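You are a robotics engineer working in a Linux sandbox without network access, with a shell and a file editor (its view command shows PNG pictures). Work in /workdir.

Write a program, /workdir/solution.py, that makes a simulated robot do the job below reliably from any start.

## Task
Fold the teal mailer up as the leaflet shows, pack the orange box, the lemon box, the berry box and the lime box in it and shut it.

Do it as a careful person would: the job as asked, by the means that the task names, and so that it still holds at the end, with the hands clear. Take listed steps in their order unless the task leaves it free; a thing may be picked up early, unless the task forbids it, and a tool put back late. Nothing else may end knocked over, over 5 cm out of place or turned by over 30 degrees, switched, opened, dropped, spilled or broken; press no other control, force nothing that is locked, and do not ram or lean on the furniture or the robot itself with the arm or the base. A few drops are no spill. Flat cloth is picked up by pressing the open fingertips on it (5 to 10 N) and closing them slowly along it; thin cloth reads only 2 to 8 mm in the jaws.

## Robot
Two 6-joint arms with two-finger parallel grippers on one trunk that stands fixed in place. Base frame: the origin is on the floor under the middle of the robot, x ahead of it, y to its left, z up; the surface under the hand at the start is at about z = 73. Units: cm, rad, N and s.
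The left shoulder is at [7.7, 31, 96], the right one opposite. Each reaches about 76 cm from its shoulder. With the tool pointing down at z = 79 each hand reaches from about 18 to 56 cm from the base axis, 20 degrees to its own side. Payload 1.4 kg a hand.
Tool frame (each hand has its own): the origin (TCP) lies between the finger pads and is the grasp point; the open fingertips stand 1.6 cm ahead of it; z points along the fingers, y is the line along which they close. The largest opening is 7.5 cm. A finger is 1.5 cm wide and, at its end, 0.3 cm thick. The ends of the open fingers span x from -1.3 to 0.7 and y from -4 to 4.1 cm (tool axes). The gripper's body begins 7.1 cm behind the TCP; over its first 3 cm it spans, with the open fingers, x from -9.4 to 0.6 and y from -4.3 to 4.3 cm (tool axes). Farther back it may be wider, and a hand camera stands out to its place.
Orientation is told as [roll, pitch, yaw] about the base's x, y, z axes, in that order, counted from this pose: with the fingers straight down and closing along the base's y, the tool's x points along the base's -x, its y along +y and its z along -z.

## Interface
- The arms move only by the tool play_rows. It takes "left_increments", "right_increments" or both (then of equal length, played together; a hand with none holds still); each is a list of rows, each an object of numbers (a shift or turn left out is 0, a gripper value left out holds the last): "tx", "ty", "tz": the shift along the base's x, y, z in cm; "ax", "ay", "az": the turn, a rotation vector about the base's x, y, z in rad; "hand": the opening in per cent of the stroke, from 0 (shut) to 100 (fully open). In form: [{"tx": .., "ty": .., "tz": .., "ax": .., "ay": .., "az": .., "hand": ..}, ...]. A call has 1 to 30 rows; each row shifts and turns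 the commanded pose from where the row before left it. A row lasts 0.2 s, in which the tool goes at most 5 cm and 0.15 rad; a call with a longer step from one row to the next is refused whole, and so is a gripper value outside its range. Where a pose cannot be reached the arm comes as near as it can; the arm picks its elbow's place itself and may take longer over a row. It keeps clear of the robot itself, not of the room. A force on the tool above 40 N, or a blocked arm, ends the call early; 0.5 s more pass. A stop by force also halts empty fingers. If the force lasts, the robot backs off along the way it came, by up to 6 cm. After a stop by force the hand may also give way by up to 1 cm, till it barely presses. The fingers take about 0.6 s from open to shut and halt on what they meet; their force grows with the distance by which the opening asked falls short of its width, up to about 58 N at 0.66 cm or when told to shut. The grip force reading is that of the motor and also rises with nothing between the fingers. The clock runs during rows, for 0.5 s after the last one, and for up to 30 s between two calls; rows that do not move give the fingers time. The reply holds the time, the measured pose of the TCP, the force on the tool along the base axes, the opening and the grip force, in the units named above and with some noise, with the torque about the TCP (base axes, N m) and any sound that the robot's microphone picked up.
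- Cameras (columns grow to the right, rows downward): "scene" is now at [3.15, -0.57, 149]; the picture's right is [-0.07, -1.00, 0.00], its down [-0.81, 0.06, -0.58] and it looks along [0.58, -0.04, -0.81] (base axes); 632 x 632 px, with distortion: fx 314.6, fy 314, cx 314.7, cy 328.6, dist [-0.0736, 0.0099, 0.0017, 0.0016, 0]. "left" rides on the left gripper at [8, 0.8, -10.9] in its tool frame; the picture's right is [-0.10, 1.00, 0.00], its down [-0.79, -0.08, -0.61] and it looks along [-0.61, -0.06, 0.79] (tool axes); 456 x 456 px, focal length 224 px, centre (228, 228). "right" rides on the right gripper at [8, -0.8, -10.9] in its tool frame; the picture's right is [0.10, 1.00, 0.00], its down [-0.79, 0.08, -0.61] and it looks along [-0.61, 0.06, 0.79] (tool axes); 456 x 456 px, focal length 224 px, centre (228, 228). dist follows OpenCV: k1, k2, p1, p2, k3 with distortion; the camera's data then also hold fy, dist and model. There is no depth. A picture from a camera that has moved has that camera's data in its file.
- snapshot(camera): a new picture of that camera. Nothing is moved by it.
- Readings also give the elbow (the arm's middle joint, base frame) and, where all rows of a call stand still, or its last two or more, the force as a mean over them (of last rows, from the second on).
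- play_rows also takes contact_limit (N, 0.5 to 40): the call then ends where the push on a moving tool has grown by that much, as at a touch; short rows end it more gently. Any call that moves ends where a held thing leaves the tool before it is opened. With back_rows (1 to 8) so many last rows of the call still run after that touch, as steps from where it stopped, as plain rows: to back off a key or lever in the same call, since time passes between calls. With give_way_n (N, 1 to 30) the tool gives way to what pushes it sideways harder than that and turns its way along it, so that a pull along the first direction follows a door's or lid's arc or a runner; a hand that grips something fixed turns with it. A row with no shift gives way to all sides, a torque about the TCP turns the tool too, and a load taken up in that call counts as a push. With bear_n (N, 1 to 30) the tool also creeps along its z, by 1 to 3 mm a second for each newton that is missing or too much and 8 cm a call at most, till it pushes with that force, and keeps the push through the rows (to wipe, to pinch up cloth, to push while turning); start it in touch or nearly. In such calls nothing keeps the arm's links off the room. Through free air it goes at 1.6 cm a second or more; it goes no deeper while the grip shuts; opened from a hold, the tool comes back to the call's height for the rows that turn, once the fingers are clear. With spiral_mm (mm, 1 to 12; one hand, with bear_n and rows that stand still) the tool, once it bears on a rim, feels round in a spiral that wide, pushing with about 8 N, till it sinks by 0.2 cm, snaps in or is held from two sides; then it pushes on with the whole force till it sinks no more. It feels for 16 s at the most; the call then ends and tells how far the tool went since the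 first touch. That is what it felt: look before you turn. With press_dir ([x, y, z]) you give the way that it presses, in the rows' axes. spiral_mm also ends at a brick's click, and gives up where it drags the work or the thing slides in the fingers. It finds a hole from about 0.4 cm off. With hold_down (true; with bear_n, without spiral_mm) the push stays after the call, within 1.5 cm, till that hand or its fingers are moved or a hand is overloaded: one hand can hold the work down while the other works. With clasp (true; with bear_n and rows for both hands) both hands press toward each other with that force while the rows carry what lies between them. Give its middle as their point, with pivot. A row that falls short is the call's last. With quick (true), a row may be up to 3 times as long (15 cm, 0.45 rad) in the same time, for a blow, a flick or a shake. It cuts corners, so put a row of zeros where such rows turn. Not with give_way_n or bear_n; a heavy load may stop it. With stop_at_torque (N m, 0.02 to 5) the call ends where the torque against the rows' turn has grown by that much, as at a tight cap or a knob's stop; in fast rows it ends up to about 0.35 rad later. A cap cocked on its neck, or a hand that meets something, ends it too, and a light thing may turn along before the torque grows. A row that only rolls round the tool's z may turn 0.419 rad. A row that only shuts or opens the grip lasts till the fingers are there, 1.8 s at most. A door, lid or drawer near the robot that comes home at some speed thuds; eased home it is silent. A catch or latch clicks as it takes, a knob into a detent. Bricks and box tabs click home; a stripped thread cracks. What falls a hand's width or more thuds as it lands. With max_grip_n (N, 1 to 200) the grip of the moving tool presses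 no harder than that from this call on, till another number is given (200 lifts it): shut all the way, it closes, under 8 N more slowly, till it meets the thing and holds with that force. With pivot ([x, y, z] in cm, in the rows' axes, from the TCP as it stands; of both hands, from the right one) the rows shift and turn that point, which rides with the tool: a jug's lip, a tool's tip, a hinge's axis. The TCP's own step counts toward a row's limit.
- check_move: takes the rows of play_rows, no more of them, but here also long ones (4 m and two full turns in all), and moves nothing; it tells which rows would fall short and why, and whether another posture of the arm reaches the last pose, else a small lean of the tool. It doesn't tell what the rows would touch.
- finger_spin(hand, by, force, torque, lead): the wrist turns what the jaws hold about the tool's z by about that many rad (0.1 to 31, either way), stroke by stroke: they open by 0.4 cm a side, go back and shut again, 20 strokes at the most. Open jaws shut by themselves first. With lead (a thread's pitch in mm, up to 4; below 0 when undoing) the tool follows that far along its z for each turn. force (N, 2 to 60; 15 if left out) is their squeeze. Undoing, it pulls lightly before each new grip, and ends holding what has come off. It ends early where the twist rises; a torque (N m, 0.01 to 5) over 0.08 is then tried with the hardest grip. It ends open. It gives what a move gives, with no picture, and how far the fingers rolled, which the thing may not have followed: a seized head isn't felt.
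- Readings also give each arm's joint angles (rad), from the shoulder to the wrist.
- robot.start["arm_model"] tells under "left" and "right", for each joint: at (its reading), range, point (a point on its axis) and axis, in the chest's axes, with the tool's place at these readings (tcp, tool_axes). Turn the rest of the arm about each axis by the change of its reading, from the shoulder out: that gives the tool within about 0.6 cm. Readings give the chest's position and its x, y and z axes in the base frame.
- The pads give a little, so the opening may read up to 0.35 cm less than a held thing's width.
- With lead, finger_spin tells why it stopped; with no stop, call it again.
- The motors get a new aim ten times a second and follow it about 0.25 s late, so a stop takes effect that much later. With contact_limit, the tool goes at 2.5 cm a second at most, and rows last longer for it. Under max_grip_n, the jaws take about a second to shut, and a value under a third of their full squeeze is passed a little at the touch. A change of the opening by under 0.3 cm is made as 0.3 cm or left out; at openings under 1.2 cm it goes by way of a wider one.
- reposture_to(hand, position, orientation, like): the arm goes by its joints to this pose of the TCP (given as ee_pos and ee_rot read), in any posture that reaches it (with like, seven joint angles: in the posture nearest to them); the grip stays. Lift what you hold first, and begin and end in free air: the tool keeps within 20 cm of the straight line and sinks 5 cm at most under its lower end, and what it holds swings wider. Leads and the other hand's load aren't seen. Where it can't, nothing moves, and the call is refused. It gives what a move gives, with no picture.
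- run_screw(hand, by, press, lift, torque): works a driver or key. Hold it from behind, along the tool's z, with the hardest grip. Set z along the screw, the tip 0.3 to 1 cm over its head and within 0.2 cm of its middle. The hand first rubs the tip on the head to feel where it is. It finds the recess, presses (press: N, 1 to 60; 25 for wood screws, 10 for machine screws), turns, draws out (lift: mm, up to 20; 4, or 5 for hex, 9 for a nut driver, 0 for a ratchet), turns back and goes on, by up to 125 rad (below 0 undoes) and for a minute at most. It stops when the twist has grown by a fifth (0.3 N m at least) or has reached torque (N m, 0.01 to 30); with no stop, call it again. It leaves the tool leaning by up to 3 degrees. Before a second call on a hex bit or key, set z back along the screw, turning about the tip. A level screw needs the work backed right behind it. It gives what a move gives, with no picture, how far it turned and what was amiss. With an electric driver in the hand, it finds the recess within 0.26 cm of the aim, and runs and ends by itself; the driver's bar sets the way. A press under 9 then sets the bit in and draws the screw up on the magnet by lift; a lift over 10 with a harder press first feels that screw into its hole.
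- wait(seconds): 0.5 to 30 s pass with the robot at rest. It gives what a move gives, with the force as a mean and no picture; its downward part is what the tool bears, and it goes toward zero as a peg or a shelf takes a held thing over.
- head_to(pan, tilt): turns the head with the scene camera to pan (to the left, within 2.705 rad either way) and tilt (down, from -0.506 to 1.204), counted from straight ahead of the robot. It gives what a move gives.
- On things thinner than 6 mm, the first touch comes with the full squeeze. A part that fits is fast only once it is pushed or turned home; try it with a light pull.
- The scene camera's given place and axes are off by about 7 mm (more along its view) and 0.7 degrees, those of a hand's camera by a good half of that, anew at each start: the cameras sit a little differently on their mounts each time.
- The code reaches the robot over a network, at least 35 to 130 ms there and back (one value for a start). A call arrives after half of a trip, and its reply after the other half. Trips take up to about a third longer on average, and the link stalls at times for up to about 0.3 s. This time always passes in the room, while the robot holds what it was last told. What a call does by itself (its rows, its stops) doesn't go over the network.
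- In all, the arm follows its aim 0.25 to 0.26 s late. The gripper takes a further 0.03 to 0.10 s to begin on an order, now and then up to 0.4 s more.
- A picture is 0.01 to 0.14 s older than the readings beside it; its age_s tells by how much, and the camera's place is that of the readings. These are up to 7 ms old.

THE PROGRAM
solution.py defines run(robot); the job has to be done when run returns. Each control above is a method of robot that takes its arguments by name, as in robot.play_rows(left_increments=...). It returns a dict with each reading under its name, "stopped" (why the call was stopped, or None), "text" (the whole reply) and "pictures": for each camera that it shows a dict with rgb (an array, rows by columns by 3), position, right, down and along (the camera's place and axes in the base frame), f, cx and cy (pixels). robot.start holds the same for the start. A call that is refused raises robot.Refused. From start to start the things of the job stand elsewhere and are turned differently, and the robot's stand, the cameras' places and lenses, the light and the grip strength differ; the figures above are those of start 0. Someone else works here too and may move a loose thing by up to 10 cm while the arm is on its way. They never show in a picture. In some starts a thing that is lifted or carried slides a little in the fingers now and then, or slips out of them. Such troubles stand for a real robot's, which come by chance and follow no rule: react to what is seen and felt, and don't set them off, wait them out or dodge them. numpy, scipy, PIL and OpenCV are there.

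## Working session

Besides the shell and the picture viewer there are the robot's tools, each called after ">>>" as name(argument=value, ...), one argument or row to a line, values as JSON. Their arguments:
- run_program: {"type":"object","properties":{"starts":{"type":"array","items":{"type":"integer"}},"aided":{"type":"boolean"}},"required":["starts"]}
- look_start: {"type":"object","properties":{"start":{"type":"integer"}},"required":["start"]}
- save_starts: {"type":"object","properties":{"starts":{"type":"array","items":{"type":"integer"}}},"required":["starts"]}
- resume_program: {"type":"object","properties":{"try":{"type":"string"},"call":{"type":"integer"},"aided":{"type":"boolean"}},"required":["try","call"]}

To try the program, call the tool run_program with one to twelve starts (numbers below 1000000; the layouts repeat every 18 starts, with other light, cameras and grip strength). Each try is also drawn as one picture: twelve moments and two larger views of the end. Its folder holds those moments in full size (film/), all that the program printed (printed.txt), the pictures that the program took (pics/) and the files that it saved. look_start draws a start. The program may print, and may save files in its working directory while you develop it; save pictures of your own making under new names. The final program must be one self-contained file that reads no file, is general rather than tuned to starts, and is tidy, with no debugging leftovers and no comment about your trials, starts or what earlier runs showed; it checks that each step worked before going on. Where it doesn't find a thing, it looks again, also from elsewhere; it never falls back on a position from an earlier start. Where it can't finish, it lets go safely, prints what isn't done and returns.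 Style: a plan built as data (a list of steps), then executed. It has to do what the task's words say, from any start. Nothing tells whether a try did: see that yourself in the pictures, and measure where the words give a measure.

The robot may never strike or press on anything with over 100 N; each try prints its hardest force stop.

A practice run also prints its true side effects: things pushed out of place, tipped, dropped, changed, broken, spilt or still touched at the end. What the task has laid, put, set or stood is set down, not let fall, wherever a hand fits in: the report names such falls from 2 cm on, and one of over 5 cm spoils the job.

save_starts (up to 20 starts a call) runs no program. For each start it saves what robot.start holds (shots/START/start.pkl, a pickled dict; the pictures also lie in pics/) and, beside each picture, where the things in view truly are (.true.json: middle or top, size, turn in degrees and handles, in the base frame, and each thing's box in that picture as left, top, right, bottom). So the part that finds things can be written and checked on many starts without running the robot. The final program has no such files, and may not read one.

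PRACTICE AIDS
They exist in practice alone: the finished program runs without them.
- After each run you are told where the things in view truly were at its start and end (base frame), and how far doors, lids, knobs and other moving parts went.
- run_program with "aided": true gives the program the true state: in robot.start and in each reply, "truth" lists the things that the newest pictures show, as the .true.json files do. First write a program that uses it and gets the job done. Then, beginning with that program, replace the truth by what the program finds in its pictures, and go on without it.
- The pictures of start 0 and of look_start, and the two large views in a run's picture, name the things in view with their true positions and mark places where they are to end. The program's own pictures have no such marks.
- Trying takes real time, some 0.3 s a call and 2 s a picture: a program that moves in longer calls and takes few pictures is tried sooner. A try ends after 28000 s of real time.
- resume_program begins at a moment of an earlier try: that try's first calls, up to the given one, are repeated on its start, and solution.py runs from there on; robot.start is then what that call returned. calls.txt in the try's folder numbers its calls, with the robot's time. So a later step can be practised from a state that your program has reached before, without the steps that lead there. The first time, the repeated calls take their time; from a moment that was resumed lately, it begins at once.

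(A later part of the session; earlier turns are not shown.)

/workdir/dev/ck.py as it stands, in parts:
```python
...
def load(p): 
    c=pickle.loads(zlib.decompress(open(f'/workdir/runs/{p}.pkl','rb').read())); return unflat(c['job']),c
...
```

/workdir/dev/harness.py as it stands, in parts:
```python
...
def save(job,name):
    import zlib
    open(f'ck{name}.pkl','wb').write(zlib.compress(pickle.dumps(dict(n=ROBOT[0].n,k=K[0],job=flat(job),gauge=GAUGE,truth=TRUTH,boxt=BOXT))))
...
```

View /tmp/g2.png

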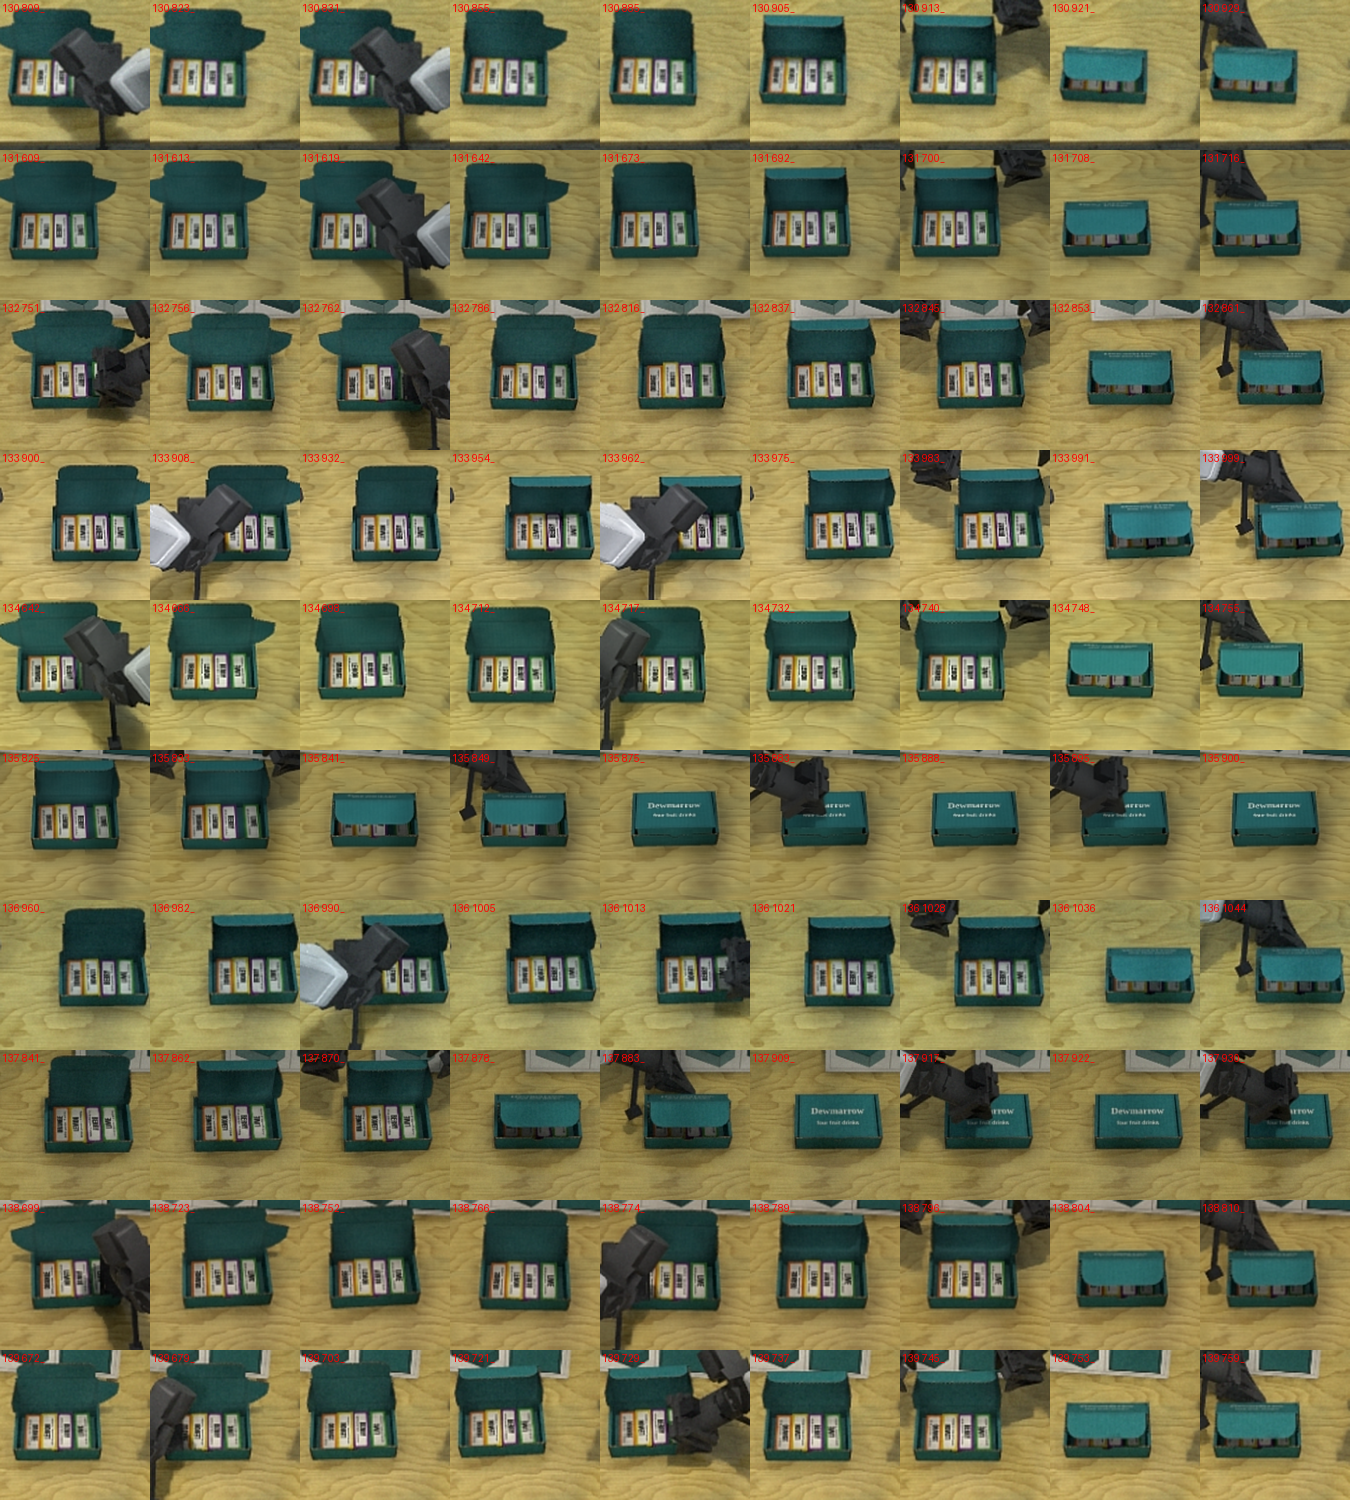

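```bash
cd /workdir && python3 - <<'E'
import glob,json,re
from PIL import Image, ImageDraw
import numpy as np
def crop(f,P,half,size):
    j=json.load(open(f[:-4]+'.json')); im=Image.open(f).convert('RGB')
    d=np.array(P)-j['position']; z=d@np.array(j['along'])
    u=j['cx']+j['f']*(d@np.array(j['right']))/z; v=j['cy']+j['f']*(d@np.array(j['down']))/z
    h=half*j['f']/z
    return im.crop((int(u-h),int(v-h),int(u+h),int(v+h))).resize((size,size),Image.LANCZOS)
out=Image.new('RGB',(1200,400))
for k,f in enumerate(['825_scene','926_scene','927_left']):
    out.paste(crop(f'runs/190_start135/pics/{f}.png',[42,-1.3,76],11,400).point(lambda v:min(255,int(255*(v/255)**0.6))),(k*400,0))
out.save('/tmp/g3.png')
E
grep -n -i "truth\|debug\|open(" solution.py | head
```

```text
(no output)
```

View /tmp/g3.png

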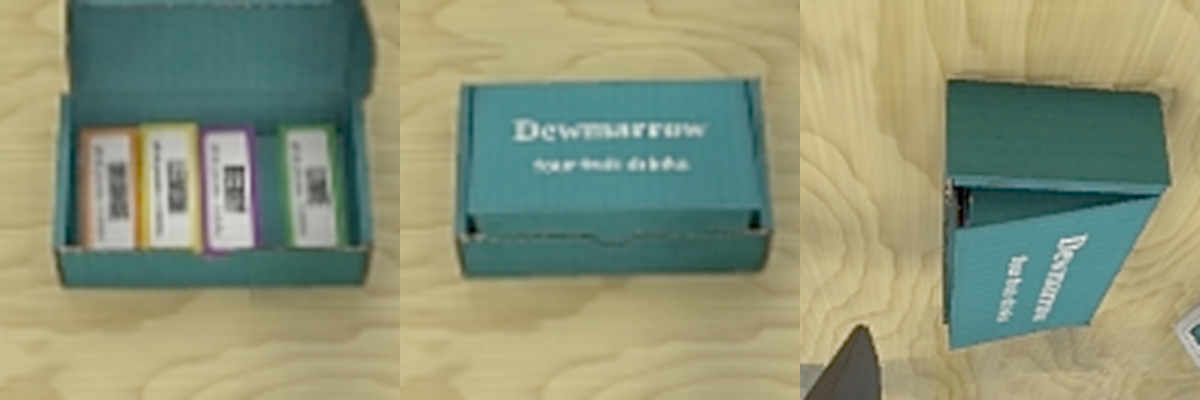

